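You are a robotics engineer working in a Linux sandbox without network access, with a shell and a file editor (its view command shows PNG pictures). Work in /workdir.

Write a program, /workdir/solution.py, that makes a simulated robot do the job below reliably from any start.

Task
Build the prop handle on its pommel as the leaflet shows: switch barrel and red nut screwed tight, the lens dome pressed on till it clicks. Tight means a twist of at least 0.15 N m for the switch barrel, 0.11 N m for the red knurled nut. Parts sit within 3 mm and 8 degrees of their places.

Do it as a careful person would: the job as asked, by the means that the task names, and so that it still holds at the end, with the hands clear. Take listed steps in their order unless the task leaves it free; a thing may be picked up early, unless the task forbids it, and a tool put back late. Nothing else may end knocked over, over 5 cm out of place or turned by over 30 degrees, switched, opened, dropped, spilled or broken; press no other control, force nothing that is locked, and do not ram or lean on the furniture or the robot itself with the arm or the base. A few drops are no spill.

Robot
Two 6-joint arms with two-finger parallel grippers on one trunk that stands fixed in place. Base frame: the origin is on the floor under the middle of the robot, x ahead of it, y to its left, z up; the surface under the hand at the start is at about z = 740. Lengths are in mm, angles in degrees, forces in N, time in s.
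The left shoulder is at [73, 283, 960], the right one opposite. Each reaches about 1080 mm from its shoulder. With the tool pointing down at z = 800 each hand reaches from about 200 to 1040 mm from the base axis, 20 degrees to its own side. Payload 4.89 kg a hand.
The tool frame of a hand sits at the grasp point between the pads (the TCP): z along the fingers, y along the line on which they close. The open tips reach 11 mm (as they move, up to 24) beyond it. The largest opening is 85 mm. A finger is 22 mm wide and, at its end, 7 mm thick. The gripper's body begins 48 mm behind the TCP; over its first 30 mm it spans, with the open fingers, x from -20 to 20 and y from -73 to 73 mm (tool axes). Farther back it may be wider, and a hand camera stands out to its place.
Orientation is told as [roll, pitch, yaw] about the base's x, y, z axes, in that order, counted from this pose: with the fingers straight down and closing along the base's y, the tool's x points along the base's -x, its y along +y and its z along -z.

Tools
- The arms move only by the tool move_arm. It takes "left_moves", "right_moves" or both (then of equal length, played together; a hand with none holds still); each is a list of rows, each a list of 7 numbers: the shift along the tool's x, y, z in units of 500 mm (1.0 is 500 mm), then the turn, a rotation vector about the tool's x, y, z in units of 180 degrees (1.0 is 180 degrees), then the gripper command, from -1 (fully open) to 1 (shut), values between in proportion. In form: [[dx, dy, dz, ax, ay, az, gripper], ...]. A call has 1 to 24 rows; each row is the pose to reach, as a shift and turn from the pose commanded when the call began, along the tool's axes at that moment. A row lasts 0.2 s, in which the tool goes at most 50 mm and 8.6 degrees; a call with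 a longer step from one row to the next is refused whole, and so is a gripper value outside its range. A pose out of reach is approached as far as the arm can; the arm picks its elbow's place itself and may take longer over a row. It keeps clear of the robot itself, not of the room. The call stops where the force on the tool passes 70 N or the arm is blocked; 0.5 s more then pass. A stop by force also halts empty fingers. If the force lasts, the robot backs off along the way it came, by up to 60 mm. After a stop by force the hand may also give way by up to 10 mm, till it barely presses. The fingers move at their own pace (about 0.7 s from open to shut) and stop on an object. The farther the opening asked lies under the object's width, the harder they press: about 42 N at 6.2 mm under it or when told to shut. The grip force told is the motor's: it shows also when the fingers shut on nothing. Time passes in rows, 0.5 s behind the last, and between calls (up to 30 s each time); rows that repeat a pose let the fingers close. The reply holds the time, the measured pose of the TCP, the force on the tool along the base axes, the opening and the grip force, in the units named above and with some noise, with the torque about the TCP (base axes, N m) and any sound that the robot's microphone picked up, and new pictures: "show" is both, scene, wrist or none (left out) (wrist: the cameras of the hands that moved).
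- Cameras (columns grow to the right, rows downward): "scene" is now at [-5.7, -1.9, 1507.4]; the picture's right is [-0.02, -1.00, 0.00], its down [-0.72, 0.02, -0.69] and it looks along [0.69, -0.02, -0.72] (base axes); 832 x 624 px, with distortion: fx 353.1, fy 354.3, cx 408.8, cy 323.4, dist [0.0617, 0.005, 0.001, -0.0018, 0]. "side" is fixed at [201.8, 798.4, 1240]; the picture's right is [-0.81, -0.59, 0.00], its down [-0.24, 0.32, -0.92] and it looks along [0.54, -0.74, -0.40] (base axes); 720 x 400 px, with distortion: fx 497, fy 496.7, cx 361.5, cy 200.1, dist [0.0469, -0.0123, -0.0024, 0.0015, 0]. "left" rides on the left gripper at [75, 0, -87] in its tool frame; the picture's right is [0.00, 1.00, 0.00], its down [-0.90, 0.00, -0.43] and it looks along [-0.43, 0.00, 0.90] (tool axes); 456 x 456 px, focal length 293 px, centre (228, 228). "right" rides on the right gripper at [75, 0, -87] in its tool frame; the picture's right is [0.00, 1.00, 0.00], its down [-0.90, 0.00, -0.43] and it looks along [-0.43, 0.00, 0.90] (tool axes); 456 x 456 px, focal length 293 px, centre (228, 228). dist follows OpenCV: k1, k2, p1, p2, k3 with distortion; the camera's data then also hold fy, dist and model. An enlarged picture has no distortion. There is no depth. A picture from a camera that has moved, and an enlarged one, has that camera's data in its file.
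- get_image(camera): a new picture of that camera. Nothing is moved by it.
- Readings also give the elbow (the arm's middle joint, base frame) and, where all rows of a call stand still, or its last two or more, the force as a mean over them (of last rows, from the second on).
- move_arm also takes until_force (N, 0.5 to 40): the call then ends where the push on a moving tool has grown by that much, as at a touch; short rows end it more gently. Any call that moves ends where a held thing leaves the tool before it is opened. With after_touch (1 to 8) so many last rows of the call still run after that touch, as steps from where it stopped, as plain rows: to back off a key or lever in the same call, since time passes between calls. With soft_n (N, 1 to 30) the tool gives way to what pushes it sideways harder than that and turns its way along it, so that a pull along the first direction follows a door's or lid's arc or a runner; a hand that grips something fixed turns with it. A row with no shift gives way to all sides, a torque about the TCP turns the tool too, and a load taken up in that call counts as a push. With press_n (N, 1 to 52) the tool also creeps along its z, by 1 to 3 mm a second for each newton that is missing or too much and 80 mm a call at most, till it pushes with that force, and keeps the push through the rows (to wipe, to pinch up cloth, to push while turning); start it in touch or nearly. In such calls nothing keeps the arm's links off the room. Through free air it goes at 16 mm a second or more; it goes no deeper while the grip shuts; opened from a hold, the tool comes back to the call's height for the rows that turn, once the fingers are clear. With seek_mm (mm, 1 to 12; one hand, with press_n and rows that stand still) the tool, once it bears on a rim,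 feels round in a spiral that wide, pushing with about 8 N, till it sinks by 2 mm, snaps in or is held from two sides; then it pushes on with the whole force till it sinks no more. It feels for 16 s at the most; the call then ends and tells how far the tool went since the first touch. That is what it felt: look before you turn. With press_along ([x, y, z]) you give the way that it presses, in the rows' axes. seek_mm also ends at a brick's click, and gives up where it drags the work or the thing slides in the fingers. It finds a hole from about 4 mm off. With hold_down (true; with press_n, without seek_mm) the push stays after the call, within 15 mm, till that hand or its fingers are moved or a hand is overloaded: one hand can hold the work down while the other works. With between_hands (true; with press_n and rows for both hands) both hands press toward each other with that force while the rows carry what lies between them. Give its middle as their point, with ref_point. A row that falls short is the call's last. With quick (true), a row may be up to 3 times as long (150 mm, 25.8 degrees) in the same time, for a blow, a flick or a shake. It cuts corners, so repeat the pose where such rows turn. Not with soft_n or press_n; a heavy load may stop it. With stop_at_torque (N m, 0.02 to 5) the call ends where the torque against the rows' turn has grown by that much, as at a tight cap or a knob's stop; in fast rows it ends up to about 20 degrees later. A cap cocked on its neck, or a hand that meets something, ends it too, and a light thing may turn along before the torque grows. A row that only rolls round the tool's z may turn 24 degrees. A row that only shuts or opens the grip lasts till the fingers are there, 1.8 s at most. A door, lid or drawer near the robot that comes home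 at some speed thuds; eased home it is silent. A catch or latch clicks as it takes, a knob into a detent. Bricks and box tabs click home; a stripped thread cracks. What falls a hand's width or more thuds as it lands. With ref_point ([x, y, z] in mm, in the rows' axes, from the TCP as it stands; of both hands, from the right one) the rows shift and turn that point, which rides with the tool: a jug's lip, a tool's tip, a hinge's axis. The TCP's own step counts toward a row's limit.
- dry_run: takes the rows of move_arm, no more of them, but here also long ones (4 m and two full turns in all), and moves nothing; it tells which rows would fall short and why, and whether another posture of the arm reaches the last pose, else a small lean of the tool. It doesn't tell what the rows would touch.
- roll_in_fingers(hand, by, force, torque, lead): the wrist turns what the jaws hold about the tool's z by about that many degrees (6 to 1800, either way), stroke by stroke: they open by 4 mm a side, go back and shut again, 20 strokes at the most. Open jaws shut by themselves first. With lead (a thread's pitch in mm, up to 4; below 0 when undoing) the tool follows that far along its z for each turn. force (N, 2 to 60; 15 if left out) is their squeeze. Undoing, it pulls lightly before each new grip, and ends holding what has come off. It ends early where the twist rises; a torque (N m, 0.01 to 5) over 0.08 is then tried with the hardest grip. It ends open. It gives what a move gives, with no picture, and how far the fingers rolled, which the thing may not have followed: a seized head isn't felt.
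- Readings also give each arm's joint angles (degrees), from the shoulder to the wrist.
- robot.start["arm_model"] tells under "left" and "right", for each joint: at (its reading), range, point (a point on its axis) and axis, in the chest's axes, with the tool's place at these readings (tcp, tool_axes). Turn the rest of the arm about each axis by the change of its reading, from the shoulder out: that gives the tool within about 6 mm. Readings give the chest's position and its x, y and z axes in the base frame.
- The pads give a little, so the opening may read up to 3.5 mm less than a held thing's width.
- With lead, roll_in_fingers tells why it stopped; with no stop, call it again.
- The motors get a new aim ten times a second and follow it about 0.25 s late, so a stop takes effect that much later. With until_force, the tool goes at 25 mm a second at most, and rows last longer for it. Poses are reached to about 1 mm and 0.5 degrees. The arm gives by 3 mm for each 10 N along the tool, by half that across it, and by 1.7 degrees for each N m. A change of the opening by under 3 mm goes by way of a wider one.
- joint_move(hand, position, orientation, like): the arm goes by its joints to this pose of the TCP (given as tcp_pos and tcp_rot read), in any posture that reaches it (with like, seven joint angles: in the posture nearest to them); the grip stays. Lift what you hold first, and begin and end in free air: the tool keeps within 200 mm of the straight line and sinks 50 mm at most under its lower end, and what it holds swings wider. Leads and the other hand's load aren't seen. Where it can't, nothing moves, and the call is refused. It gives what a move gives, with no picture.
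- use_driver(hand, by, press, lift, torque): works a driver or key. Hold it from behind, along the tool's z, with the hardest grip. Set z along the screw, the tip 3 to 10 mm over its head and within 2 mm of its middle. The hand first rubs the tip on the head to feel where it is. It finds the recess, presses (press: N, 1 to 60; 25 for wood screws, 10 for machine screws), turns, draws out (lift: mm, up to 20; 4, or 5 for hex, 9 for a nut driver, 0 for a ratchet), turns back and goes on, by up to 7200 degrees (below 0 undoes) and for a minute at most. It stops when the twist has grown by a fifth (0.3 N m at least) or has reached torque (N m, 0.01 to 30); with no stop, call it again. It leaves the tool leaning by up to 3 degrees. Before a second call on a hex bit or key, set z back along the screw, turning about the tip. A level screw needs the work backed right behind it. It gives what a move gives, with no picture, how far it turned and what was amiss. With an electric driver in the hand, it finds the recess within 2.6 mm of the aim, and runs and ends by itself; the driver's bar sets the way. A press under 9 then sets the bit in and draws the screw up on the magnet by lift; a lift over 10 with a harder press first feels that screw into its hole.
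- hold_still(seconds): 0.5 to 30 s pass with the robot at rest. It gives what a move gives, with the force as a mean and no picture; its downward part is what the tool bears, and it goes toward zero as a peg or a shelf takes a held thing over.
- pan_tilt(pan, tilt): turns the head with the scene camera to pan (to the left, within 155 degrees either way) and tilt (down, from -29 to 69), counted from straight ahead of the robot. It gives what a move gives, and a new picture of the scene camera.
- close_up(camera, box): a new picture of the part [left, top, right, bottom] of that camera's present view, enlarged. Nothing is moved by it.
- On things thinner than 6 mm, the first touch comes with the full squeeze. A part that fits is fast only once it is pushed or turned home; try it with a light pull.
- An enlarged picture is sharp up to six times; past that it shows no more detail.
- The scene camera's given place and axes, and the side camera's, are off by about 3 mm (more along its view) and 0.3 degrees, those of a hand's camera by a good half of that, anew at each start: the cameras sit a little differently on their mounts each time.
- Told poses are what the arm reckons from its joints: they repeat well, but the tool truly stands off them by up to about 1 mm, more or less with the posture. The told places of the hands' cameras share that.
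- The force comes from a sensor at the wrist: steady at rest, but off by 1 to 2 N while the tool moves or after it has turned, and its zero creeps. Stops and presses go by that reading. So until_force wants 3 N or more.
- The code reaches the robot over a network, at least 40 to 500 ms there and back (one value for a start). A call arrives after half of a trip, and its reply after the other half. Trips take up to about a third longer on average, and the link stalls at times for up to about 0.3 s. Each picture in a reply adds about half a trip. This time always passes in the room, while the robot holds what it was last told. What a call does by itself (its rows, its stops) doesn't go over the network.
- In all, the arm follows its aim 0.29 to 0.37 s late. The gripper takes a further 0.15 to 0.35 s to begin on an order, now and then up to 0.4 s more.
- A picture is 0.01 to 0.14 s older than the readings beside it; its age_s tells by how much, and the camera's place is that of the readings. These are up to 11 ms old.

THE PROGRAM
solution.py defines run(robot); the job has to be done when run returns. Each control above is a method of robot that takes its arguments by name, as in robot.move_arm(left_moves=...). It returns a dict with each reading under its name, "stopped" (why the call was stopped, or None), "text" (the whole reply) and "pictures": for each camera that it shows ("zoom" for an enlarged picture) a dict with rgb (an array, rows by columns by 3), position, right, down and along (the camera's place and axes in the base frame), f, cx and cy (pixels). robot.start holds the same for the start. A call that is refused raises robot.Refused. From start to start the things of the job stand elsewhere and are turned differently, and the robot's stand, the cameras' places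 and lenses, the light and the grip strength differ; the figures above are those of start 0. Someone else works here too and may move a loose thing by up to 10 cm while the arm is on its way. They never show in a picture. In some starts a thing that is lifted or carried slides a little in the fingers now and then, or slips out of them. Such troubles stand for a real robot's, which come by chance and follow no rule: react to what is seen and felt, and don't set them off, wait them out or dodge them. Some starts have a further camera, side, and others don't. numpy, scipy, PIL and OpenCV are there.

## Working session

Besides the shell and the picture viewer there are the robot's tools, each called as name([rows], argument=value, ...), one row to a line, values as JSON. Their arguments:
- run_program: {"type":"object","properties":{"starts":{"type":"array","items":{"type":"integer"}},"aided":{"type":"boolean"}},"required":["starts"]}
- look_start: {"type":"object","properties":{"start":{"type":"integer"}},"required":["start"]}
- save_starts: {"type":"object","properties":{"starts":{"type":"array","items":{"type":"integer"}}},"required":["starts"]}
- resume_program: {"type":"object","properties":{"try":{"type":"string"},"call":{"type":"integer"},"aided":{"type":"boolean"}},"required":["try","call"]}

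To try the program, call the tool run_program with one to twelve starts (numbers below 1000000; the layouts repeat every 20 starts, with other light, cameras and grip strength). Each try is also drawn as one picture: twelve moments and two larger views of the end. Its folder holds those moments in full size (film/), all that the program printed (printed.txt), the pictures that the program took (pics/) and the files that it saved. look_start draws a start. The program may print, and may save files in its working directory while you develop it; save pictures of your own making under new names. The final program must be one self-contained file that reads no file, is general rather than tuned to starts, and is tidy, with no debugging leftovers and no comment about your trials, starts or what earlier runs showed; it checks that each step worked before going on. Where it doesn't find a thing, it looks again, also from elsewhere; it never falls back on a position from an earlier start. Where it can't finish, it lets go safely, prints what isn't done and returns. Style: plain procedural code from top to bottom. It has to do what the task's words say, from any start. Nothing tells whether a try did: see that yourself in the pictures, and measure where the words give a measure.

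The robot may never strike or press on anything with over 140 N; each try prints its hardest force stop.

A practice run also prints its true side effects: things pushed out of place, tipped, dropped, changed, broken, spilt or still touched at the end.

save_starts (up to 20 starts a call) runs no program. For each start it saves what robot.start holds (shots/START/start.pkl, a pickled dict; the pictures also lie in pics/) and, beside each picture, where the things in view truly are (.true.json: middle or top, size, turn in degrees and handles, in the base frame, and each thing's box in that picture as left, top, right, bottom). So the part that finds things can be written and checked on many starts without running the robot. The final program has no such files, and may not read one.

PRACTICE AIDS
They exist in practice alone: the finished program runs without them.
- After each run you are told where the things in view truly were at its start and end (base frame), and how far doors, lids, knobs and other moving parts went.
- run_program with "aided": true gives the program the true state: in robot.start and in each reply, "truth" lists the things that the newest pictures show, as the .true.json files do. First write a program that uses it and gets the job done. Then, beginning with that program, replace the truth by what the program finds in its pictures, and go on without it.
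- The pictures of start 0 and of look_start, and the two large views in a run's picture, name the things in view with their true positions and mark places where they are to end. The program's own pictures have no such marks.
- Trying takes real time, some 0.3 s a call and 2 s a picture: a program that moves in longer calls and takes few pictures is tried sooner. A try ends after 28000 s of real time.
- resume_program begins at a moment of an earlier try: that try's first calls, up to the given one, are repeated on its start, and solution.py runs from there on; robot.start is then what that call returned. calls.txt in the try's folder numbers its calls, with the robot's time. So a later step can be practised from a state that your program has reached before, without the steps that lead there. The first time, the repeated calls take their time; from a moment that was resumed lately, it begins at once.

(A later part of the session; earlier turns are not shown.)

```bash
cd /workdir && ls && wc -l src/*.py dev/*.py && cat src/a_base.py
```

```text
dev
pics
runs
shots
solution.py
src
start0
  256 src/a_base.py
  272 src/b_vision.py
  277 src/c_motion.py
   39 dev/calib.py
   27 dev/calib2.py
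   69 dev/calib3.py
   44 dev/calib4.py
   33 dev/calib5.py
   13 dev/dv.py
   23 dev/e1.py
   15 dev/e2.py
   25 dev/e3.py
   19 dev/e4.py
   45 dev/e5.py
   37 dev/e6.py
   28 dev/e7.py
   15 dev/e8.py
   16 dev/e9.py
   55 dev/lib0.py
   49 dev/lib1.py
    8 dev/log.py
   15 dev/mont.py
   18 dev/sub.py
   18 dev/t1.py
   10 dev/t2.py
   27 dev/t3.py
   37 dev/t4.py
   10 dev/t5.py
   31 dev/t6.py
   33 dev/util.py
  113 dev/v1.py
 1677 total
"""Builds the prop handle on its pommel, by sight and by feel.

Lengths are in mm and angles in degrees. Poses are 4 x 4 matrices in the base frame. A part's
frame sits in the middle of its body, with z along its bore and x towards its lug or switch.
"""
from functools import partial
from itertools import product

import cv2
import numpy as np
from numpy.lib.stride_tricks import sliding_window_view
from numpy.linalg import inv, norm
from scipy.sparse.csgraph import dijkstra
from scipy.spatial.transform import Rotation

COLLAR, LEATHER, BRASS, GUARD = "belt collar", "leather grip ring", "brass spacer", "blue guard"
BARREL, GREEN, NECK, WHITE = "switch barrel", "green light ring", "finned neck", "white ring"
EMITTER, NUT, DOME = "flared emitter", "red knurled nut", "lens dome"
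ORDER = [COLLAR, LEATHER, BRASS, LEATHER, BRASS, LEATHER, BRASS, LEATHER, GUARD,
         BARREL, GREEN, NECK, WHITE, EMITTER, NUT, DOME]

# band: the heights between which the fingers hold the part; tint: its colour over its brightness.
PARTS = {
    COLLAR: dict(radius=17.75, height=10, bevel=(0.55, 0.8), band=(-5, 5), tint=(1, 1, 1)),
    LEATHER: dict(radius=16.5, height=18, bevel=(0.8, 1.2), band=(-9, 9), tint=(1.45, 0.85, 0.7)),
    BRASS: dict(radius=17.5, height=8, bevel=(0.55, 0.8), band=(-4, 4), tint=(1.5, 1.07, 0.43)),
    GUARD: dict(radius=25, height=8, bevel=(1.5, 1.6), band=(-4, 3.5), tint=(0.4, 0.8, 1.8)),
    BARREL: dict(radius=17.75, height=40, bevel=(0.95, 0.95), band=(20, 89), tint=(1, 1, 1)),
    GREEN: dict(radius=17, height=9, bevel=(0.55, 0.8), band=(-4.5, 4.5), tint=(0.35, 1.7, 0.95)),
    NECK: dict(radius=17, height=14, bevel=(0.1, 0.1), band=(-7, 7), tint=(1, 1, 1)),
    WHITE: dict(radius=14.5, height=8, bevel=(0.6, 0.7), band=(-4, 4), tint=(1, 1, 1)),
    EMITTER: dict(radius=21, height=18, bevel=(0.55, 1), band=(0, 9), tint=(1, 1, 1)),
    NUT: dict(radius=14.25, height=12, bevel=(0.45, 0.9), band=(-6, 6), tint=(2.4, 0.3, 0.3)),
    DOME: dict(radius=10.5, height=17, bevel=(0, 0), band=(-8.5, -1), tint=(0.35, 1.7, 0.95)),
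}
FACING = {COLLAR: -90, BARREL: 180}     # where the leaflet's view from above has the lug and the switch
TIGHT = {BARREL: 0.15, NUT: 0.11}       # N m
TURNS = {BARREL: 3, NUT: 6}
PITCH = 1.25
ROD_RADIUS = 3.95
BARREL_TIP = 91                         # the tip of the barrel's own rod, in the barrel's frame

# Heights over the table, and the board's outline round the holder.
BOARD_TOP, HOLDER_TOP, POMMEL_TOP, ROD_TIP = 11, 29.4, 35, 159.2
BOARD_X, BOARD_Y = (-180, 98), 360
TABLE_X, TABLE_Y = (-238, 500), 627
LEAFLET_WIDTH, LEAFLET_HEIGHT, LEAFLET_LEAN = 422, 302, 26.8

X, Y, Z = np.eye(3)
DOWN = np.diag([-1.0, 1.0, -1.0])
SIDE = {"left": 1, "right": -1}
OPEN, SHUT = 85, 0

rig = {}        # the robot, its last readings, and what is known of its hands and cameras
world = {}      # what has been seen on the table, and what has been built
rng = np.random.default_rng(0)


# ---------------------------------------------------------------- geometry

def unit(v):
    v = np.asarray(v, float)
    return v / np.maximum(norm(v, axis=-1, keepdims=True), 1e-12)


def turn(vector):
    return Rotation.from_rotvec(np.radians(vector)).as_matrix()


def about(axis, angles):
    return turn(np.multiply.outer(angles, axis))


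def frame(position=(0, 0, 0), axes=np.eye(3)):
    shape = np.broadcast_shapes(np.shape(position)[:-1], np.shape(axes)[:-2])
    pose = np.zeros(shape + (4, 4))
    pose[..., :3, :3], pose[..., :3, 3], pose[..., 3, 3] = axes, position, 1
    return pose


def place(pose):
    return pose[..., :3, 3]


def apply(pose, points):
    offset = place(pose) if pose.ndim == 2 else place(pose)[..., None, :]
    return np.asarray(points, float) @ np.swapaxes(pose[..., :3, :3], -1, -2) + offset


def raised(pose, height):
    return frame(np.multiply.outer(height, Z)) @ pose


def swung(pose, centre, angles):
    """The pose turned about the vertical through a point."""
    return frame(centre, about(Z, angles)) @ frame(-centre) @ pose


def wrap(angle):
    return (angle + 180) % 360 - 180


def yaw(pose):
    return np.degrees(np.arctan2(pose[..., 1, 0], pose[..., 0, 0]))


def tilt(pose):
    return np.degrees(np.arccos(np.clip(pose[..., 2, 2], -1, 1)))


def angle_between(a, b):
    trace = (a[..., :3, :3] * b[..., :3, :3]).sum((-1, -2))
    return np.degrees(np.arccos(np.clip((trace - 1) / 2, -1, 1)))


def upright(pose):
    return frame(place(pose), about(Z, yaw(pose)))


def box(pose, low, high):
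    """A solid: the way into its frame, its half sizes and the rounding of its upright edges."""
    return inv(pose @ frame(np.add(low, high) / 2)), np.subtract(high, low) / 2, 0


def cylinder(pose, radius, low, high):
    return box(pose, (-radius, -radius, low), (radius, radius, high))[:2] + (radius,)


def distance(points, solids):
    """Signed distance from each point to the nearest solid."""
    flat = np.reshape(points, (-1, 3)).T.astype(np.float32)
    nearest = np.full(flat.shape[1], 1e4, np.float32)
    for inward, half, rounding in solids:
        inward = inward.astype(np.float32)
        x, y, z = np.abs(inward[:3, :3] @ flat + inward[:3, 3:]) - half[:, None].astype(np.float32)
        side = corner_distance(x + rounding, y + rounding) - rounding
        nearest = np.minimum(nearest, corner_distance(side, z))
    return nearest.reshape(np.shape(points)[:-1])


def corner_distance(a, b):
    return np.sqrt(np.maximum(a, 0) ** 2 + np.maximum(b, 0) ** 2) + np.minimum(np.maximum(a, b), 0)


# ---------------------------------------------------------------- shapes
# An outline is an array of rows [point, direction] along the edges that show from a viewpoint.

def arc(radius, height, step, start=-np.pi, end=np.pi, x=0):
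    count = round(radius * (end - start) / step)
    a = start + (np.arange(count) + 0.5) * (end - start) / max(count, 1)
    c, s = np.cos(a), np.sin(a)
    return np.stack([x + radius * c, radius * s, height + 0 * a, -s, c, 0 * a], 1)


def lines(corners, step):
    corners, edges = np.asarray(corners, float), []
    for a, b in zip(corners, corners[1:]):
        count = round(norm(b - a) / step)
        s = (np.arange(count)[:, None] + 0.5) / max(count, 1)
        edges.append(np.hstack([a + s * (b - a), unit(b - a) + 0 * s]))
    return np.vstack(edges)


def lathe(profile, eye, step, crease=0.4):
    """Outline of a convex turned body, from its (radius, height) profile going upward."""
    r, h = np.array([(0, profile[0][1]), *profile, (0, profile[-1][1])], float).T
    out, up, towards = np.diff(h), -np.diff(r), np.arctan2(eye[1], eye[0])
    limit = (out * r[:-1] - up * (eye[2] - h[:-1])) / np.maximum(out * np.hypot(*eye[:2]), 1e-9)
    shown = np.arccos(np.clip(limit, -1, 1))
    sharp = np.abs(np.diff(np.arctan2(up, out))) > crease
    edges = []
    for k in range(1, len(r) - 1):
        least, most = sorted(shown[k - 1:k + 1])
        for a, b in [(-most, most)] if sharp[k - 1] else [(least, most), (-most, -least)]:
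            edges.append(arc(r[k], h[k], step, towards + a, towards + b))
    for k, sign in product(np.flatnonzero(np.abs(limit) < 1), (1, -1)):
        a = towards + sign * shown[k]
        edges.append(lines([(r[j] * np.cos(a), r[j] * np.sin(a), h[j]) for j in (k, k + 1)], step))
    return np.vstack(edges)


def body_profile(kind):
    radius, top, (inset, drop) = PARTS[kind]["radius"], PARTS[kind]["height"] / 2, PARTS[kind]["bevel"]
    if kind == DOME:
        return [(radius, -top), (radius, -0.7), (10.2, 1.9), (8.05, 6.05), (4.9, 7.8), (0.5, top)]
    foot = [(13.55, -top), (radius, 0)] if kind == EMITTER else [(radius - inset, -top), (radius, drop - top)]
    return foot + [(radius, top - drop), (radius - inset, top)]


def rod_outline(eye, step=0.4, low=-9, tip=0):
    return lathe([(ROD_RADIUS, low), (ROD_RADIUS, tip - 2.15), (3.05, tip)], eye, step)


def marker_outline(kind, eye, step=0.6):
    """The collar's lug or the barrel's switch."""
    if kind == COLLAR:
        z = 2.8 * np.sign(eye[2])
        rim = lines([(17, 6.75, z), (30.5, 6.75, z), (30.5, -6.75, z), (17, -6.75, z)], step)
        return np.vstack([rim, arc(3.6, z, step, x=24.25)])
    plate = [(21, s * 7.85, z) for s, z in ((1, 15.6), (1, -10.6), (-1, -10.6), (-1, 15.6), (1, 15.6))]
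    return np.vstack([lines(plate, step), arc(4.5, 22.2, step, x=2.5)[:, [2, 1, 0, 5, 4, 3]]])


def part_outline(kind, eye, step=1.2, marker=False):
    radius, top, face = PARTS[kind]["radius"], PARTS[kind]["height"] / 2, np.sign(eye[2])
    towards = np.arctan2(eye[1], eye[0])
    edges = [lathe(body_profile(kind), eye, step, crease=1 if kind == DOME else 0.4)]
    if face < 0 or kind not in (BARREL, DOME):
        mouth, bore = (5.1, 4.3) if kind in (BARREL, NUT, DOME) else (5.35, 4.5)
        edges += [arc(mouth, face * top, 0.6 * step), arc(bore, face * (top - 0.85), 0.6 * step)]
    if kind in (BARREL, DOME):
        edges.append(arc(radius, -0.7 if kind == DOME else -4.5, step, towards - 1.3, towards + 1.3))
    standing_out = [marker_outline(kind, eye)] if marker else []
    if kind == BARREL:
        standing_out += [rod_outline(eye, step, top, BARREL_TIP), arc(3.05, BARREL_TIP, 0.3 * step)]
    for extra in standing_out:
        sight = extra[:, :3] + np.geomspace(1, 60, 14)[:, None, None] * unit(eye - extra[:, :3])
        edges.append(extra[distance(sight, [cylinder(frame(), radius - 1, 1 - top, top - 1)]).min(0) > 0])
    return np.vstack(edges)


def in_sight(points, eye, solids):
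    along = np.geomspace(1, 60, 14)[:, None, None] * unit(eye - points)
    return distance(points + along, solids).min(0) > 0


def board_outline(eye):
    near, far = BOARD_X
    octagon = about(Z, np.arange(0, 361, 45)) @ (45, 0, HOLDER_TOP)
    top = [(x, s * BOARD_Y, BOARD_TOP) for x, s in ((near, 1), (far, 1), (far, -1), (near, -1), (near, 1))]
    return np.vstack([lines(octagon, 1), lines(top, 5), lines([(near, BOARD_Y, 0), (near, -BOARD_Y, 0)], 5)])


def leaflet_corners():
    top = about(Y, LEAFLET_LEAN) @ Z * LEAFLET_HEIGHT
    half = Y * LEAFLET_WIDTH / 2
    return np.array([top - half, -half, half, top + half])


def hull(kind):
    """Points that span the round surface of a part."""
    rims = body_profile(kind) + [(ROD_RADIUS, BARREL_TIP)] * (kind == BARREL)
    return np.vstack([arc(r, h, r * np.pi / 8)[:, :3] for r, h in rims])


def part_solids(kind, pose, margin=0):
    top = PARTS[kind]["height"] / 2 + margin
    solids = [cylinder(pose, PARTS[kind]["radius"] + margin, -top, top)]
    if kind == COLLAR:
        solids.append(box(pose, np.subtract((0, -6.75, -3), margin), np.add((30.5, 6.75, 3), margin)))
    if kind == BARREL:
        solids.append(box(pose, np.subtract((0, -8, -11), margin), np.add((22.5, 8, 16), margin)))
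        solids.append(cylinder(pose, ROD_RADIUS + 2 * margin, 0, BARREL_TIP + margin))
    return solids
```

```bash
cd /workdir && cat src/b_vision.py
```

```text
# ---------------------------------------------------------------- fitting outlines to pictures

def make_view(rgb, camera, f, centre):
    """A pinhole picture with its colour gradients, scaled by the picture's own grain."""
    tone = cv2.GaussianBlur(np.sqrt(rgb.astype(np.float32) + 8), (0, 0), 0.9)
    tone = 1.5 * tone - 0.5 * tone.mean(2, keepdims=True)
    gx, gy = cv2.Sobel(tone, -1, 1, 0), cv2.Sobel(tone, -1, 0, 1)
    grain = np.median(norm(np.hypot(gx[::3, ::3], gy[::3, ::3]), axis=2)) + 0.05
    return dict(rgb=rgb, camera=camera, f=f, centre=np.subtract(centre, 0.5), gx=gx / grain, gy=gy / grain,
                grey=np.median(rgb[::4, ::4], (0, 1)) + 1)


def project(view, points):
    local = apply(inv(view["camera"]), points)
    return view["centre"] + view["f"] * local[..., :2] / np.maximum(local[..., 2:], 1)


def sample(image, pixels):
    pixels = np.asarray(pixels, np.float32)
    return cv2.remap(image, pixels[..., 0], pixels[..., 1], cv2.INTER_LINEAR, borderMode=cv2.BORDER_REPLICATE)


def sight_axes(view, point):
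    """Axes with z along the line of sight to a point and x level."""
    along = unit(point - place(view["camera"]))
    across = unit(np.cross(along, Z + 1e-6 * X))
    return np.column_stack([across, np.cross(along, across), along])


def edge_table(view, points, directions, reach):
    """For each outline point and each shift across the outline: the nearest picture edge and its strength."""
    pixels = project(view, points)
    tangent = unit(project(view, points + 0.1 * directions) - pixels)[:, None]
    normal = tangent[..., ::-1] * (1, -1)
    shifts = np.arange(-reach - 1, reach + 2.0)
    probe = pixels[:, None] + shifts[:, None] * normal
    gx, gy = (sum(sample(view[g], probe + k * tangent) for k in (-2, 0, 2)) / 3 for g in ("gx", "gy"))
    across, along = (norm(gx * d[..., :1] + gy * d[..., 1:], axis=2) for d in (normal, tangent))
    a, b, c = across[:, :-2], across[:, 1:-1], across[:, 2:]
    peak = (b > a) & (b >= c) & (b > 1.5) & (along[:, 1:-1] < 0.5 * b)
    offset = np.where(peak, shifts[1:-1] + 0.5 * (a - c) / np.minimum(a - 2 * b + c, -1e-6), 0)
    strength = np.where(peak, b * b / (b * b + 9), 0)
    index = np.arange(b.shape[1])
    before = np.maximum.accumulate(np.where(peak, index, -9999), 1)
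    after = np.minimum.accumulate(np.where(peak, index, 9999)[:, ::-1], 1)[:, ::-1]
    nearest = np.clip(np.where(index - before < after - index, before, after), 0, index[-1])
    return normal[:, 0], np.take_along_axis(offset, nearest, 1), np.take_along_axis(strength, nearest, 1)


def match_edges(shifts, offset, strength, width):
    """How far each shifted outline point is from its nearest edge, and the weight of that match."""
    rows, reach = np.arange(len(offset)), offset.shape[1] // 2
    columns = np.clip(np.rint(shifts).astype(int) + reach, 0, 2 * reach)
    miss = offset[rows, columns] - shifts
    return miss, strength[rows, columns] * np.exp(-0.5 * (miss / width) ** 2)


def fit(outline, views, guess, spread, axes=np.eye(3), rounds=3, tries=30):
    """The pose that lays an outline on the edges in the views, and the share of it that lies on edges.

    spread: how far the guess may be off, along and about the three axes.
    """
    basis = np.kron(np.eye(2), axes.T) * np.array(spread)[:, None]
    state, pose, score = np.zeros(6), guess, 0.0
    for width in [*0.45 ** np.arange(rounds - 1), 0.1]:
        seen = []
        for view in views:
            edges = outline(apply(inv(pose), place(view["camera"])))
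            points, directions = apply(pose, edges[:, :3]), edges[:, 3:] @ pose[:3, :3].T
            pixels = project(view, points)
            motion = basis[:, None, :3] + np.cross(np.radians(basis[:, None, 3:]), points - place(pose))
            flow = (project(view, points + 0.001 * motion) - pixels) * 1000
            inside = ((pixels > 2) & (pixels < np.subtract(view["rgb"].shape[1::-1], 3))).all(1)
            if inside.sum() > max(5, 0.4 * len(inside)):
                seen.append((view, points[inside], directions[inside], flow[:, inside]))
        if not seen:
            return pose, 0.0
        size = width * np.sqrt(np.mean([(flow ** 2).sum(0).mean() for *_, flow in seen]))
        tables = []
        for view, points, directions, flow in seen:
            normal, *table = edge_table(view, points, directions, int(np.clip(3 * size + 4, 6, 110)))
            tables.append([(flow * normal).sum(2).T, *table])
        slope, offset, strength = map(np.concatenate, zip(*tables))
        squares = (slope[:, :, None] * slope[:, None]).reshape(-1, 36)
        steps = np.vstack([np.zeros(6), rng.normal(size=(tries - 1, 6)) * width])
        for k in range(14):
            blur = np.geomspace(1.5, max(1.5, 0.6 * size), tries)[:, None] ** max(0, 1 - k / 10)
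            miss, weight = match_edges(steps @ slope.T, offset, strength, blur)
            pull = blur ** 2 * len(slope) / 100
            stiffness = (weight @ squares).reshape(-1, 6, 6) + pull[..., None] * np.eye(6)
            load = (weight * miss) @ slope - pull * (state + steps)
            steps += np.linalg.solve(stiffness, load[..., None])[..., 0]
        scores = match_edges(steps @ slope.T, offset, strength, 1)[1].mean(1)
        best = np.argmax(scores - 0.005 * ((state + steps) ** 2).sum(1))
        state, score = state + steps[best], scores[best]
        change = state @ basis
        pose = frame(place(guess) + change[:3], turn(change[3:]) @ guess[:3, :3])
    return pose, score


def best_of(results):
    return max(results, key=lambda result: result[1])


# ---------------------------------------------------------------- recognising parts

def tint_match(view, kind, points):
    """How well the picture has a part's colour at each of these points, from 0 to 1."""
    colours = (sample(view["rgb"], project(view, points)[None])[0] + 4.0) / (view["grey"] + 4)
    seen = colours / colours.mean(1, keepdims=True) - 1
    wanted = np.subtract(PARTS[kind]["tint"], 1)
    depth = np.clip(seen @ wanted / (wanted @ wanted + 1e-9), 0.65, 1.4)
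    match = 1 / (1 + (norm(seen - depth[:, None] * wanted, axis=1) / (0.2 + 0.1 * norm(wanted) ** 2)) ** 4)
    darkest, brightest = {NECK: (0, 0.9), WHITE: (0.9, 99)}.get(kind, (0, 99))
    return match * np.where((colours.mean(1) > darkest) & (colours.mean(1) < brightest), 1, 0.5)


def off_board(point):
    """How far outside the board's outline a point lies; below zero inside it."""
    x, y, _ = apply(inv(world["board"]), point)
    return max(BOARD_X[0] - x, x - BOARD_X[1], abs(y) - BOARD_Y)


def edge_maps(view, point, half):
    """Edge strength round a point for eight directions, at one pixel to the mm."""
    scale = view["f"] / norm(point - place(view["camera"]))
    rows, columns = np.mgrid[-half:half + 1, -half:half + 1]
    plane = apply(frame(point, sight_axes(view, point)), np.dstack([columns, rows, 0 * rows]))
    patch = sample(cv2.GaussianBlur(view["rgb"], (0, 0), 0.3 * scale), project(view, plane))
    patch = make_view(patch, frame(), 1, (0, 0))
    channel = np.hypot(patch["gx"], patch["gy"]).argmax(2)[..., None]
    gx, gy = (np.take_along_axis(patch[g], channel, 2)[..., 0] for g in ("gx", "gy"))
    level = np.median(np.hypot(gx, gy)[half - 40:half + 40, half - 40:half + 40]) + 0.01
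    thin = cv2.Canny(*(np.clip(g * 20 / level, -2e4, 2e4).astype(np.int16) for g in (gx, gy)), 20, 30, L2gradient=True)
    strength = thin * (1 - 1 / (1 + (gx ** 2 + gy ** 2) / (3 * level) ** 2))
    maps = [strength * np.maximum(0, -np.cos(2 * np.arctan2(gy, gx) - k * np.pi / 4)) ** 2 for k in range(8)]
    return np.array([cv2.blur(cv2.dilate(m, np.ones((3, 3))), (3, 3)) for m in maps]).astype(np.uint8)


def rough_poses(view, kind, near, slack):
    """Slides a part's outline, in every attitude, over the picture: the best upright pose and two others."""
    half = slack + (130 if kind == BARREL else 40)
    windows = sliding_window_view(edge_maps(view, near, half), (2 * slack + 1,) * 2, (1, 2))[..., ::2, ::2]
    axes, depth = sight_axes(view, near), norm(near - place(view["camera"]))
    level = np.degrees(np.arccos(axes[2, 2]))
    spins = np.arange(0, 360, 4 if kind == BARREL else 15)
    found = []
    for lean in np.arange(level % 12, 180, 12):
        if lean < min(level, 84) and kind not in (BARREL, EMITTER, DOME):
            continue
        edges = part_outline(kind, about(X, -lean) @ (0, 0, -depth), 3)
        ends = [(edges[:, :3] + k * edges[:, 3:]) @ about(X, lean).T for k in (0, 0.1)]
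        spot, ahead = (np.outer(np.exp(1j * np.radians(spins)), p @ (1, 1j, 0) / (1 + p[:, 2] / depth)) for p in ends)
        direction = np.rint(np.angle(ahead - spot) * 8 / np.pi).astype(int) % 8
        row, column = (np.clip(np.rint(v).astype(int) + half - slack, 0, 2 * (half - slack))
                       for v in (spot.imag, spot.real))
        for spin, votes in zip(spins, windows[direction, row, column].sum(1, np.uint16)):
            y, x = np.multiply(np.unravel_index(votes.argmax(), votes.shape), 2) - slack
            found.append((votes.max() / len(edges), lean, spin, x, y, 0))
    found = np.array(found)
    poses = frame(near, axes) @ frame(found[:, 3:], about(Z, found[:, 2]) @ about(X, found[:, 1]))
    chosen = [poses[tilt(poses).argmin()]]
    for _ in range(2):
        found[poses[:, :3, 2] @ chosen[-1][:3, 2] > np.cos(np.radians(14)), 0] = 0
        chosen.append(poses[found[:, 0].argmax()])
    return chosen


def settled(view, kind, pose):
    """Slides a pose along the line of sight until the part rests on the holder, the board or the table."""
    points = apply(pose, hull(kind))
    lowest = points[:, 2].min()
    foot = points[points[:, 2] < lowest + 0.5].mean(0)
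    ray = place(pose) - place(view["camera"])
    shifts = []
    for level in (HOLDER_TOP, BOARD_TOP, 0):
        shift = ray * (world["board"][2, 3] + level - lowest) / ray[2]
        on_holder, outside = norm((foot + shift - place(world["board"]))[:2]) < 45, off_board(foot + shift)
        if {HOLDER_TOP: on_holder, BOARD_TOP: outside < 3, 0: outside > 3}[level]:
            shifts.append(shift)
    shift = min(shifts, key=norm, default=np.zeros(3))
    return frame(shift) @ pose if norm(shift) < 0.03 * norm(ray) else pose


def find_marker(view, kind, pose):
    """Turns a pose about its own axis until x points at the lug or the switch; also tells how well that shows."""
    results = [(pose, 0)]
    for guess in pose @ frame(axes=about(Z, np.arange(0, 360, 20))):
        if kind == BARREL:
            plate = apply(guess, list(product([21], (-5, 5), (-8, -5, 10, 13))))
            facing = unit(apply(inv(guess), place(view["camera"]))[:2] - (21, 0))[0]
            if facing < 0.2 or tint_match(view, BRASS, plate).mean() < 0.35:
                continue
        results.append(fit(partial(marker_outline, kind), [view], guess, (0.1, 0.1, 0.2, 0, 0, 7), pose[:3, :3], 2, 10))
    found, score = best_of(results)
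    return frame(place(pose), found[:3, :3]), score


def recognise(view, kind, near, slack):
    """The pose in which a part of this kind best explains the picture round a point, and how well it does."""
    outline, axes, results = partial(part_outline, kind), sight_axes(view, near), []
    for guess, freedom in zip(rough_poses(view, kind, near, slack), (0, 6, 6)):
        pose, score = fit(outline, [view], guess, (1.5, 1.5, 6, freedom, freedom, freedom), axes, tries=16)
        if tilt(pose) > 90 and kind not in (BARREL, EMITTER, DOME):
            pose = pose @ frame(axes=about(X, 180))
        pose = settled(view, kind, upright(pose) if tilt(pose) < 6 else pose)
        if kind == COLLAR and score > 0.3:
            pose, lug = find_marker(view, kind, pose)
            score = 0.65 * score + 0.35 * lug
        propped = kind == BARREL or -10 < off_board(place(pose)) < 28 or abs(tilt(pose) - 90) < 8
        score -= 0 if tilt(pose) < 6 else 0.04 if propped else 0.12
        results.append((pose, score * min(1, 0.2 + 1.2 * tint_match(view, kind, apply(pose, 0.6 * hull(kind))).mean())))
    return best_of(results)


def running_median(image, axis, reach=36):
    index = np.arange(image.shape[axis])
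    return np.median([image.take(index + k, axis, mode="clip") for k in range(-reach, reach + 1, 6)], 0)


def busy_spots(view):
    """Points just over the table where something stands out from the board and the table top."""
    board = world["board"]
    xs, ys = np.mgrid[TABLE_X[0] - 20:TABLE_X[1]:2, -TABLE_Y:TABLE_Y:2]
    grid = apply(board, np.dstack([xs, ys, 0 * xs + 16]))
    pixels = project(view, grid)
    tone = cv2.GaussianBlur(np.log(sample(view["rgb"], pixels) + np.float32(15)), (0, 0), 0.7)
    tone = 2.5 * tone - 1.5 * tone.mean(2, keepdims=True)
    contrast = np.min([norm(tone - running_median(tone, axis), axis=2) for axis in (0, 1)], 0)
    free = np.zeros(view["rgb"].shape[:2], np.uint8)
    free[8:-8, 8:-8] = 1
    known = [apply(world["leaflet"], leaflet_corners() * (1.1, 1.05, 1.05) - 12 * X)]
    for radius, top in ((48, HOLDER_TOP + 1), (20, stack_top() - board[2, 3]), (6, rod_tip()[2] - board[2, 3])):
        known.append(apply(board, np.vstack([arc(radius, height, 3)[:, :3] for height in (BOARD_TOP, top)])))
    for points in known:
        cv2.fillConvexPoly(free, cv2.convexHull(np.clip(project(view, points), -3e4, 3e4).astype(np.int32)), 0)
    density = cv2.GaussianBlur(np.clip(contrast * 5 - 0.5, 0, 1) * sample(free, pixels), (0, 0), 6)
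    peaks = (density == cv2.dilate(density, np.ones((11, 11)))) & (density > 0.12)
    return grid[peaks][np.argsort(-density[peaks])][:26]


def find_parts(view):
    """Looks for the parts that are still loose and enters them in the world."""
    disc = np.vstack([arc(radius, 0, 2)[:, :3] for radius in (3, 6, 9)])
    needed = ORDER[len(world["built"]):]
    options, spots = [], busy_spots(view)
    for spot, kind in product(spots, dict.fromkeys(needed)):
        if tint_match(view, kind, spot + disc).mean() > 0.25:
            pose, score = recognise(view, kind, spot + 12 * Z * (kind == BARREL), 24 if kind == BARREL else 14)
            options.append(dict(kind=kind, pose=pose, score=score))
    options = sorted((part for part in options if part["score"] > 0.4), key=lambda part: -part["score"])
    loose = []
    for part in options + world["loose"]:
        apart = all(norm(place(part["pose"] - other["pose"])) > 24 for other in loose)
        if apart and part["kind"] in needed:
            needed.remove(part["kind"])
            loose.append(part)
    world["loose"] = loose
    world["options"], world["spots"] = options, spots


def stack_top():
    return place(world["board"])[2] + POMMEL_TOP + sum(PARTS[kind]["height"] for kind, _ in world["built"])


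def rod_tip():
    for kind, pose in world["built"]:
        if kind == BARREL:
            return place(pose) + BARREL_TIP * Z
    return place(world["board"]) + ROD_TIP * Z
```

```bash
cd /workdir && cat src/c_motion.py
```

```text
# ---------------------------------------------------------------- arms and clearance

def posture(hand, poses):
    """Where the arm's joints lie for tool poses, its wrist angles, and whether it gets there."""
    shoulder = np.array([60, 420 * SIDE[hand], 960])
    fingers = poses[..., :3, 2]
    wrist = place(poses) - 242 * fingers
    x, y, _ = np.moveaxis(wrist - shoulder, -1, 0)
    heading = np.arctan2(y, x) + SIDE[hand] * np.arcsin(134 / np.maximum(np.hypot(x, y), 135))
    ahead = np.stack([np.cos(heading), np.sin(heading), 0 * heading], -1)
    left = np.cross(Z, ahead)
    link = unit(np.cross(fingers, left))
    knuckle = wrist - 100 * link
    forearm_end = knuckle + 134 * SIDE[hand] * left
    span = norm(forearm_end - shoulder, axis=-1, keepdims=True)
    towards = unit(forearm_end - shoulder)
    along = (span ** 2 + 425 ** 2 - 392 ** 2) / (2 * span)
    elbow = shoulder + along * towards + np.sqrt(np.maximum(425 ** 2 - along ** 2, 0)) * np.cross(towards, left)
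    pitch = np.arctan2(link[..., 2], (link * ahead).sum(-1))
    swing = np.arcsin(np.clip((fingers * left).sum(-1), -1, 1))
    roll = np.arctan2((link * poses[..., :3, 1]).sum(-1), -(link * poses[..., :3, 0]).sum(-1))
    angles = np.degrees(np.stack([heading, pitch, swing, roll], -1))
    reached = (span[..., 0] < 809) & ((towards * ahead).sum(-1) * span[..., 0] > 150) & (span[..., 0] > 230)
    reached &= (np.abs(angles) < (80, 110, 68, 170)).all(-1)
    return dict(joints=(place(poses) - 135 * fingers, wrist, knuckle, forearm_end, elbow),
                angles=angles, reached=reached)


def fingertip(gap):
    """How far the fingertips reach beyond the TCP at an opening."""
    return np.sqrt(57.15 ** 2 - (gap / 2 - 5) ** 2) - 32.55


def hand_spheres(narrow, wide):
    """Rows [x, y, z, radius] in the tool frame that cover the hand as it moves between two openings."""
    tip, across = fingertip(narrow), np.linspace(-11, 11, 5)
    half = [*product(across, (narrow / 2, wide / 2 + 7), [tip], [0]),
            *product((-8, 0, 8), [wide / 2 + 4], tip - np.array([4, 12, 21, 30]), [3.5]),
            *product((-9, 9), (wide / 2 + 11, wide / 2 + 22), [tip - 48], [11]),
            *product((-10, 10), (7, 24, 44, 62), [-57], [10]),
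            (0, 16, -76, 25), (0, 48, -76, 25), (0, 20, -102, 38)]
    return np.vstack([half, np.multiply(half, (1, -1, 1, 1)), (81, 0, -100, 26), (52, 0, -112, 18)])


def arm_spheres(joints):
    """Centres and radii of spheres that cover the arm from the hand to the elbow."""
    links = zip(joints, joints[1:], (3, 2, 2, 6), (44, 64, 64, 62), (64, 64, 64, 62))
    spheres = [(a + s * (b - a), first + s * s * (last - first))
               for a, b, count, first, last in links for s in np.arange(count) / count]
    return np.stack([centre for centre, _ in spheres], -2), np.array([radius for _, radius in spheres])


def obstacles(hand, margin=1.0, without=None):
    """Everything that a hand has to keep off, grown by how unsure its place is."""
    board, tip = world["board"], rod_tip()
    solids = [box(board, (-2000, -2000, -500), (2000, 2000, 1.2)),
              box(board, (BOARD_X[0] - margin, -BOARD_Y - margin, -500),
                  (BOARD_X[1] + margin, BOARD_Y + margin, BOARD_TOP + 1.2)),
              cylinder(board, 45 + 2 * margin, 0, HOLDER_TOP + 2),
              cylinder(frame(tip), ROD_RADIUS + 2, board[2, 3] - tip[2], 2),
              box(board, (-2000, TABLE_Y + 40, 0), (2000, 2000, 2000)),
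              box(board, (-2000, -2000, 0), (2000, -TABLE_Y - 40, 2000))]
    if "leaflet" in world:
        slope, half = world["leaflet"] @ frame(axes=about(Y, LEAFLET_LEAN)), LEAFLET_WIDTH / 2 + 8 * margin
        solids.append(box(slope, (-8 * margin, -half, -20), (300, half, LEAFLET_HEIGHT + 10)))
    for kind, pose in world["built"]:
        solids += part_solids(kind, pose, 0.3) if pose is not without else []
    for part in world["loose"]:
        solids += part_solids(part["kind"], part["pose"], 4 * margin) if part["pose"] is not without else []
    beside = tool(other(hand))
    centres, radii = arm_spheres(posture(other(hand), beside)["joints"])
    solids += [cylinder(frame(centre), radius, -radius, radius) for centre, radius in zip(centres[1::2], radii[1::2])]
    return solids + [cylinder(beside, 100, -130, 30)]


def clearance(hand, poses, spheres, solids):
    """The room between the arm and the solids at each tool pose; far below zero where the pose is out of reach."""
    arm = posture(hand, poses)
    reached = arm["reached"]
    centres, radii = arm_spheres([joint[reached] for joint in arm["joints"]])
    centres = np.concatenate([apply(poses[reached], spheres[:, :3]), centres], -2)
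    room = np.full(reached.shape, -100.0)
    room[reached] = (distance(centres, solids) - np.append(spheres[:, 3], radii)).min(-1)
    return room


# ---------------------------------------------------------------- moving

def other(hand):
    return "left" if hand == "right" else "right"


def reading(hand, name):
    return np.array(rig["reply"][f"{hand}_{name}"], float)


def tool(hand):
    axes = Rotation.from_euler("xyz", reading(hand, "tcp_rot"), degrees=True).as_matrix() @ DOWN
    return frame(reading(hand, "tcp_pos"), axes)


def wrist_roll(hand, poses):
    return posture(hand, poses)["angles"][..., 3]


def way(hand, start, goal, step=45, swivel=8):
    """Poses along a straight line, with the wrist turning the way that stays inside its range."""
    first, last = posture(hand, np.array([start, goal]))["angles"]
    count = max(1, int(np.ceil(norm(place(goal - start)) / step)))
    while True:
        share = np.linspace(0, 1, count + 1)[:, None]
        angles = first + share * (last - first)
        axes = Rotation.from_euler("ZYX", angles[:, :3] * (1, -1, 1), degrees=True).as_matrix()
        poses = frame(place(start) + share * place(goal - start), axes @ DOWN @ about(Z, angles[:, 3]))
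        widest = angle_between(poses[1:], poses[:-1]).max()
        if widest <= swivel:
            return poses[1:]
        count = int(np.ceil(count * widest / swivel))


def play(hand, poses, gap=None, **options):
    """Takes the tool through the poses, after setting the fingers if a gap is given. True unless it was stopped."""
    start, poses = tool(hand), list(poses)
    if gap is not None and gap != rig["gap"][hand]:
        rig["gap"][hand] = gap
        poses.insert(0, start)
    for first in range(0, len(poses), 24):
        batch = np.array(poses[first:first + 24])
        steps = inv(start) @ batch
        grip = np.full(len(steps), 1 - 2 * rig["gap"][hand] / OPEN)
        rows = np.column_stack([place(steps) / 500, Rotation.from_matrix(steps[:, :3, :3]).as_rotvec() / np.pi, grip])
        rig["reply"] = rig["robot"].move_arm(**{f"{hand}_moves": rows.round(9).tolist()}, **options)
        if rig["reply"]["stopped"]:
            return False
        start = batch[-1]
    return True


def move(hand, goal, gap=None, step=45):
    """A straight move through free air that ends at rest."""
    if not play(hand, [*way(hand, tool(hand), goal, step), goal], gap):
        raise RuntimeError(f"the {hand} arm was stopped: {rig['reply']['stopped']}")


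def feel(hand, goal, step=4, force=6):
    """A slow straight move that ends at a touch. Returns how far short of the goal it ended."""
    for _ in range(4):
        start = tool(hand)
        if play(hand, way(hand, start, goal, step), until_force=force):
            return 0
        if norm(place(tool(hand) - start)) < 1.5:
            break
        step = min(step, 1.5)
    return norm(place(goal - tool(hand)))


def parking(hand):
    return frame((480, 320 * SIDE[hand], 1180), DOWN)


def route(hand, goal):
    """The stops on a short way to a pose that keeps the arm and its load clear of everything."""
    start, solids = tool(hand), obstacles(hand)
    gap = reading(hand, "finger_gap")
    spheres = hand_spheres(gap, gap)
    if hand in rig["held"]:
        kind, grip = rig["held"][hand]
        spheres = np.vstack([spheres, np.pad(apply(grip, hull(kind)[::3]), ((0, 0), (0, 1)))])
    stops = [start, goal, parking(hand)]
    heights = max(start[2, 3], goal[2, 3]), rod_tip()[2] + 60, rod_tip()[2] + 150
    for end, height, limit in product((start, goal), heights, (np.inf, rod_tip()[0] - 130)):
        stops.append(frame((min(end[0, 3], limit), end[1, 3], height), end[:3, :3]))
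    stops = np.array(stops)
    angles = posture(hand, stops)["angles"][:, 1:]
    cost = 5 + np.hypot(norm(place(stops[:, None] - stops), axis=2) / 45, norm(angles[:, None] - angles, axis=2) / 8)
    tightest = {}
    while True:
        before, order = dijkstra(cost, indices=1, return_predecessors=True)[1], [0]
        while order[-1] != 1:
            order.append(before[order[-1]])
        legs = list(zip(order, order[1:]))
        if all(leg in tightest for leg in legs):
            break
        for a, b in set(legs) - set(tightest):
            room = clearance(hand, way(hand, stops[a], stops[b], 12, 4), spheres, solids)
            tightest[a, b] = room.min()
            cost[b, a] += np.sum(np.maximum(20 - room, 0) ** 2) / 10 + 1000 * np.sum(room < 0)
    if min(tightest[leg] for leg in legs) < min(0, clearance(hand, stops[:2], spheres, solids).min() - 1):
        raise RuntimeError(f"the {hand} arm has no free way")
    return stops[order[1:]]


def travel(hand, goal):
    """Brings a hand to a pose from anywhere, once the other one is out of the way."""
    park(other(hand))
    for stop in route(hand, goal):
        move(hand, stop)


def park(hand):
    if norm(place(tool(hand) - parking(hand))) > 15:
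        for stop in route(hand, parking(hand)):
            move(hand, stop)


# ---------------------------------------------------------------- cameras

CAMERA_MOUNT = frame((75, 0, -87.5), about(Y, -25.5) @ about(Z, 90))


def told_camera(picture):
    axes = np.column_stack([picture["right"], picture["down"], picture["along"]])
    return frame(picture["position"], Rotation.from_matrix(axes).as_matrix())


def open_fingers_outline(eye):
    strokes = [[(-11, 42.6, -25.2), (-11, 42.6, 7.8)], [(-8, 42.6, 10.8), (7, 42.6, 10.8)],
               [(11, 49, 6.8), (11, 49, -24.2)], [(11, 43.9, 6.8), (11, 43.9, -24.2)],
               [(11, 43.6, 7.1), (11, 48.5, 7.1)], [(-11, 43.1, -26.25), (-11, 46.1, -26.25)],
               [(11, 44.5, -26.55), (11, 48.5, -26.55)], [(9.3, 9, -48), (9.3, 14, -48)]]
    steps = (1.2, 0.7, 1.2, 1.2, 0.4, 0.4, 0.4, 0.4)
    finger = np.vstack([lines(stroke, step) for stroke, step in zip(strokes, steps)])
    return np.vstack([finger, finger * (1, -1, 1, 1, -1, 1)])


def calibrate(hand):
    """Finds how a hand's camera really sits on it, from how it sees the open fingers."""
    picture = rig["robot"].get_image(camera=hand)["pictures"][hand]
    view = make_view(picture["rgb"], CAMERA_MOUNT, picture["f"], (picture["cx"], picture["cy"]))
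    fingers, score = fit(open_fingers_outline, [view], frame(), (1.5, 1.5, 2, 0.2, 0.2, 0.2))
    if score > rig["lens"].get(hand, {}).get("score", -1):
        mount = inv(fingers) @ CAMERA_MOUNT if score > 0.5 else CAMERA_MOUNT
        rig["lens"][hand] = dict(camera=mount, f=view["f"], centre=view["centre"], score=score)


def hand_view(hand, point, half):
    """An enlarged picture from a hand's camera that spans so many mm to each side of a point."""
    lens, local = rig["lens"][hand], apply(inv(tool(hand)), point)
    size = 2 * lens["centre"] + 1
    half = min(half * lens["f"] / max(apply(inv(lens["camera"]), local)[2], 1), size.min() / 2)
    middle = np.clip(project(lens, local), half, size - half)
    window = np.append(middle - half, middle + half).tolist()
    picture = rig["robot"].close_up(camera=hand, box=window)["pictures"]["zoom"]
    steady = frame(place(tool(hand)), (told_camera(picture) @ inv(CAMERA_MOUNT))[:3, :3])
    return make_view(picture["rgb"], steady @ lens["camera"], picture["f"], (picture["cx"], picture["cy"]))


def scene_pixels(picture, points):
    """Where points lie in a plain picture of the scene camera, with its distortion."""
    points = apply(inv(told_camera(picture)), points)
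    lens = np.array([[picture["f"], 0, picture["cx"]], [0, picture.get("fy", picture["f"]), picture["cy"]], [0, 0, 1]])
    distortion = np.array(picture.get("dist", np.zeros(5)), float)
    pixels = cv2.projectPoints(points.reshape(-1, 3), np.zeros(3), np.zeros(3), lens, distortion)[0]
    return pixels.reshape(points.shape[:-1] + (2,))


def scene_view(picture, points):
    """One enlarged view of the scene camera that takes in all these points, joined from close-ups."""
    size = np.array(picture["rgb"].shape[1::-1])
    pixels = np.clip(scene_pixels(picture, points), 0, size)
    (left, top), (right, bottom) = pixels.min(0), pixels.max(0)
    width = min((bottom - top) * size[0] / size[1], right - left)
    tiles = [rig["robot"].close_up(camera="scene", box=np.array([x, top, x + width, bottom]).tolist())
             for x in np.linspace(left, right - width, int((right - left - width) / (0.95 * width) + 1.99))]
    tiles = [tile["pictures"]["zoom"] for tile in tiles]
    f = np.mean([tile["f"] for tile in tiles])
    corners = np.array([(np.multiply(k, tile["rgb"].shape[1::-1]) - (tile["cx"], tile["cy"])) * f / tile["f"]
                        for tile in tiles for k in (0, 1)])
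    columns, rows = np.ptp(corners, axis=0).astype(int).tolist()
    rgb = np.zeros((rows, columns, 3), np.uint8)
    for tile, corner in zip(tiles, corners[::2] - corners.min(0)):
        scale = f / tile["f"]
        warp = np.column_stack([scale * np.eye(2), corner + (scale - 1) / 2])
        cv2.warpAffine(tile["rgb"], warp, (columns, rows), rgb, cv2.INTER_LINEAR, cv2.BORDER_TRANSPARENT)
    return make_view(rgb, told_camera(tiles[0]), f, -corners.min(0))
```

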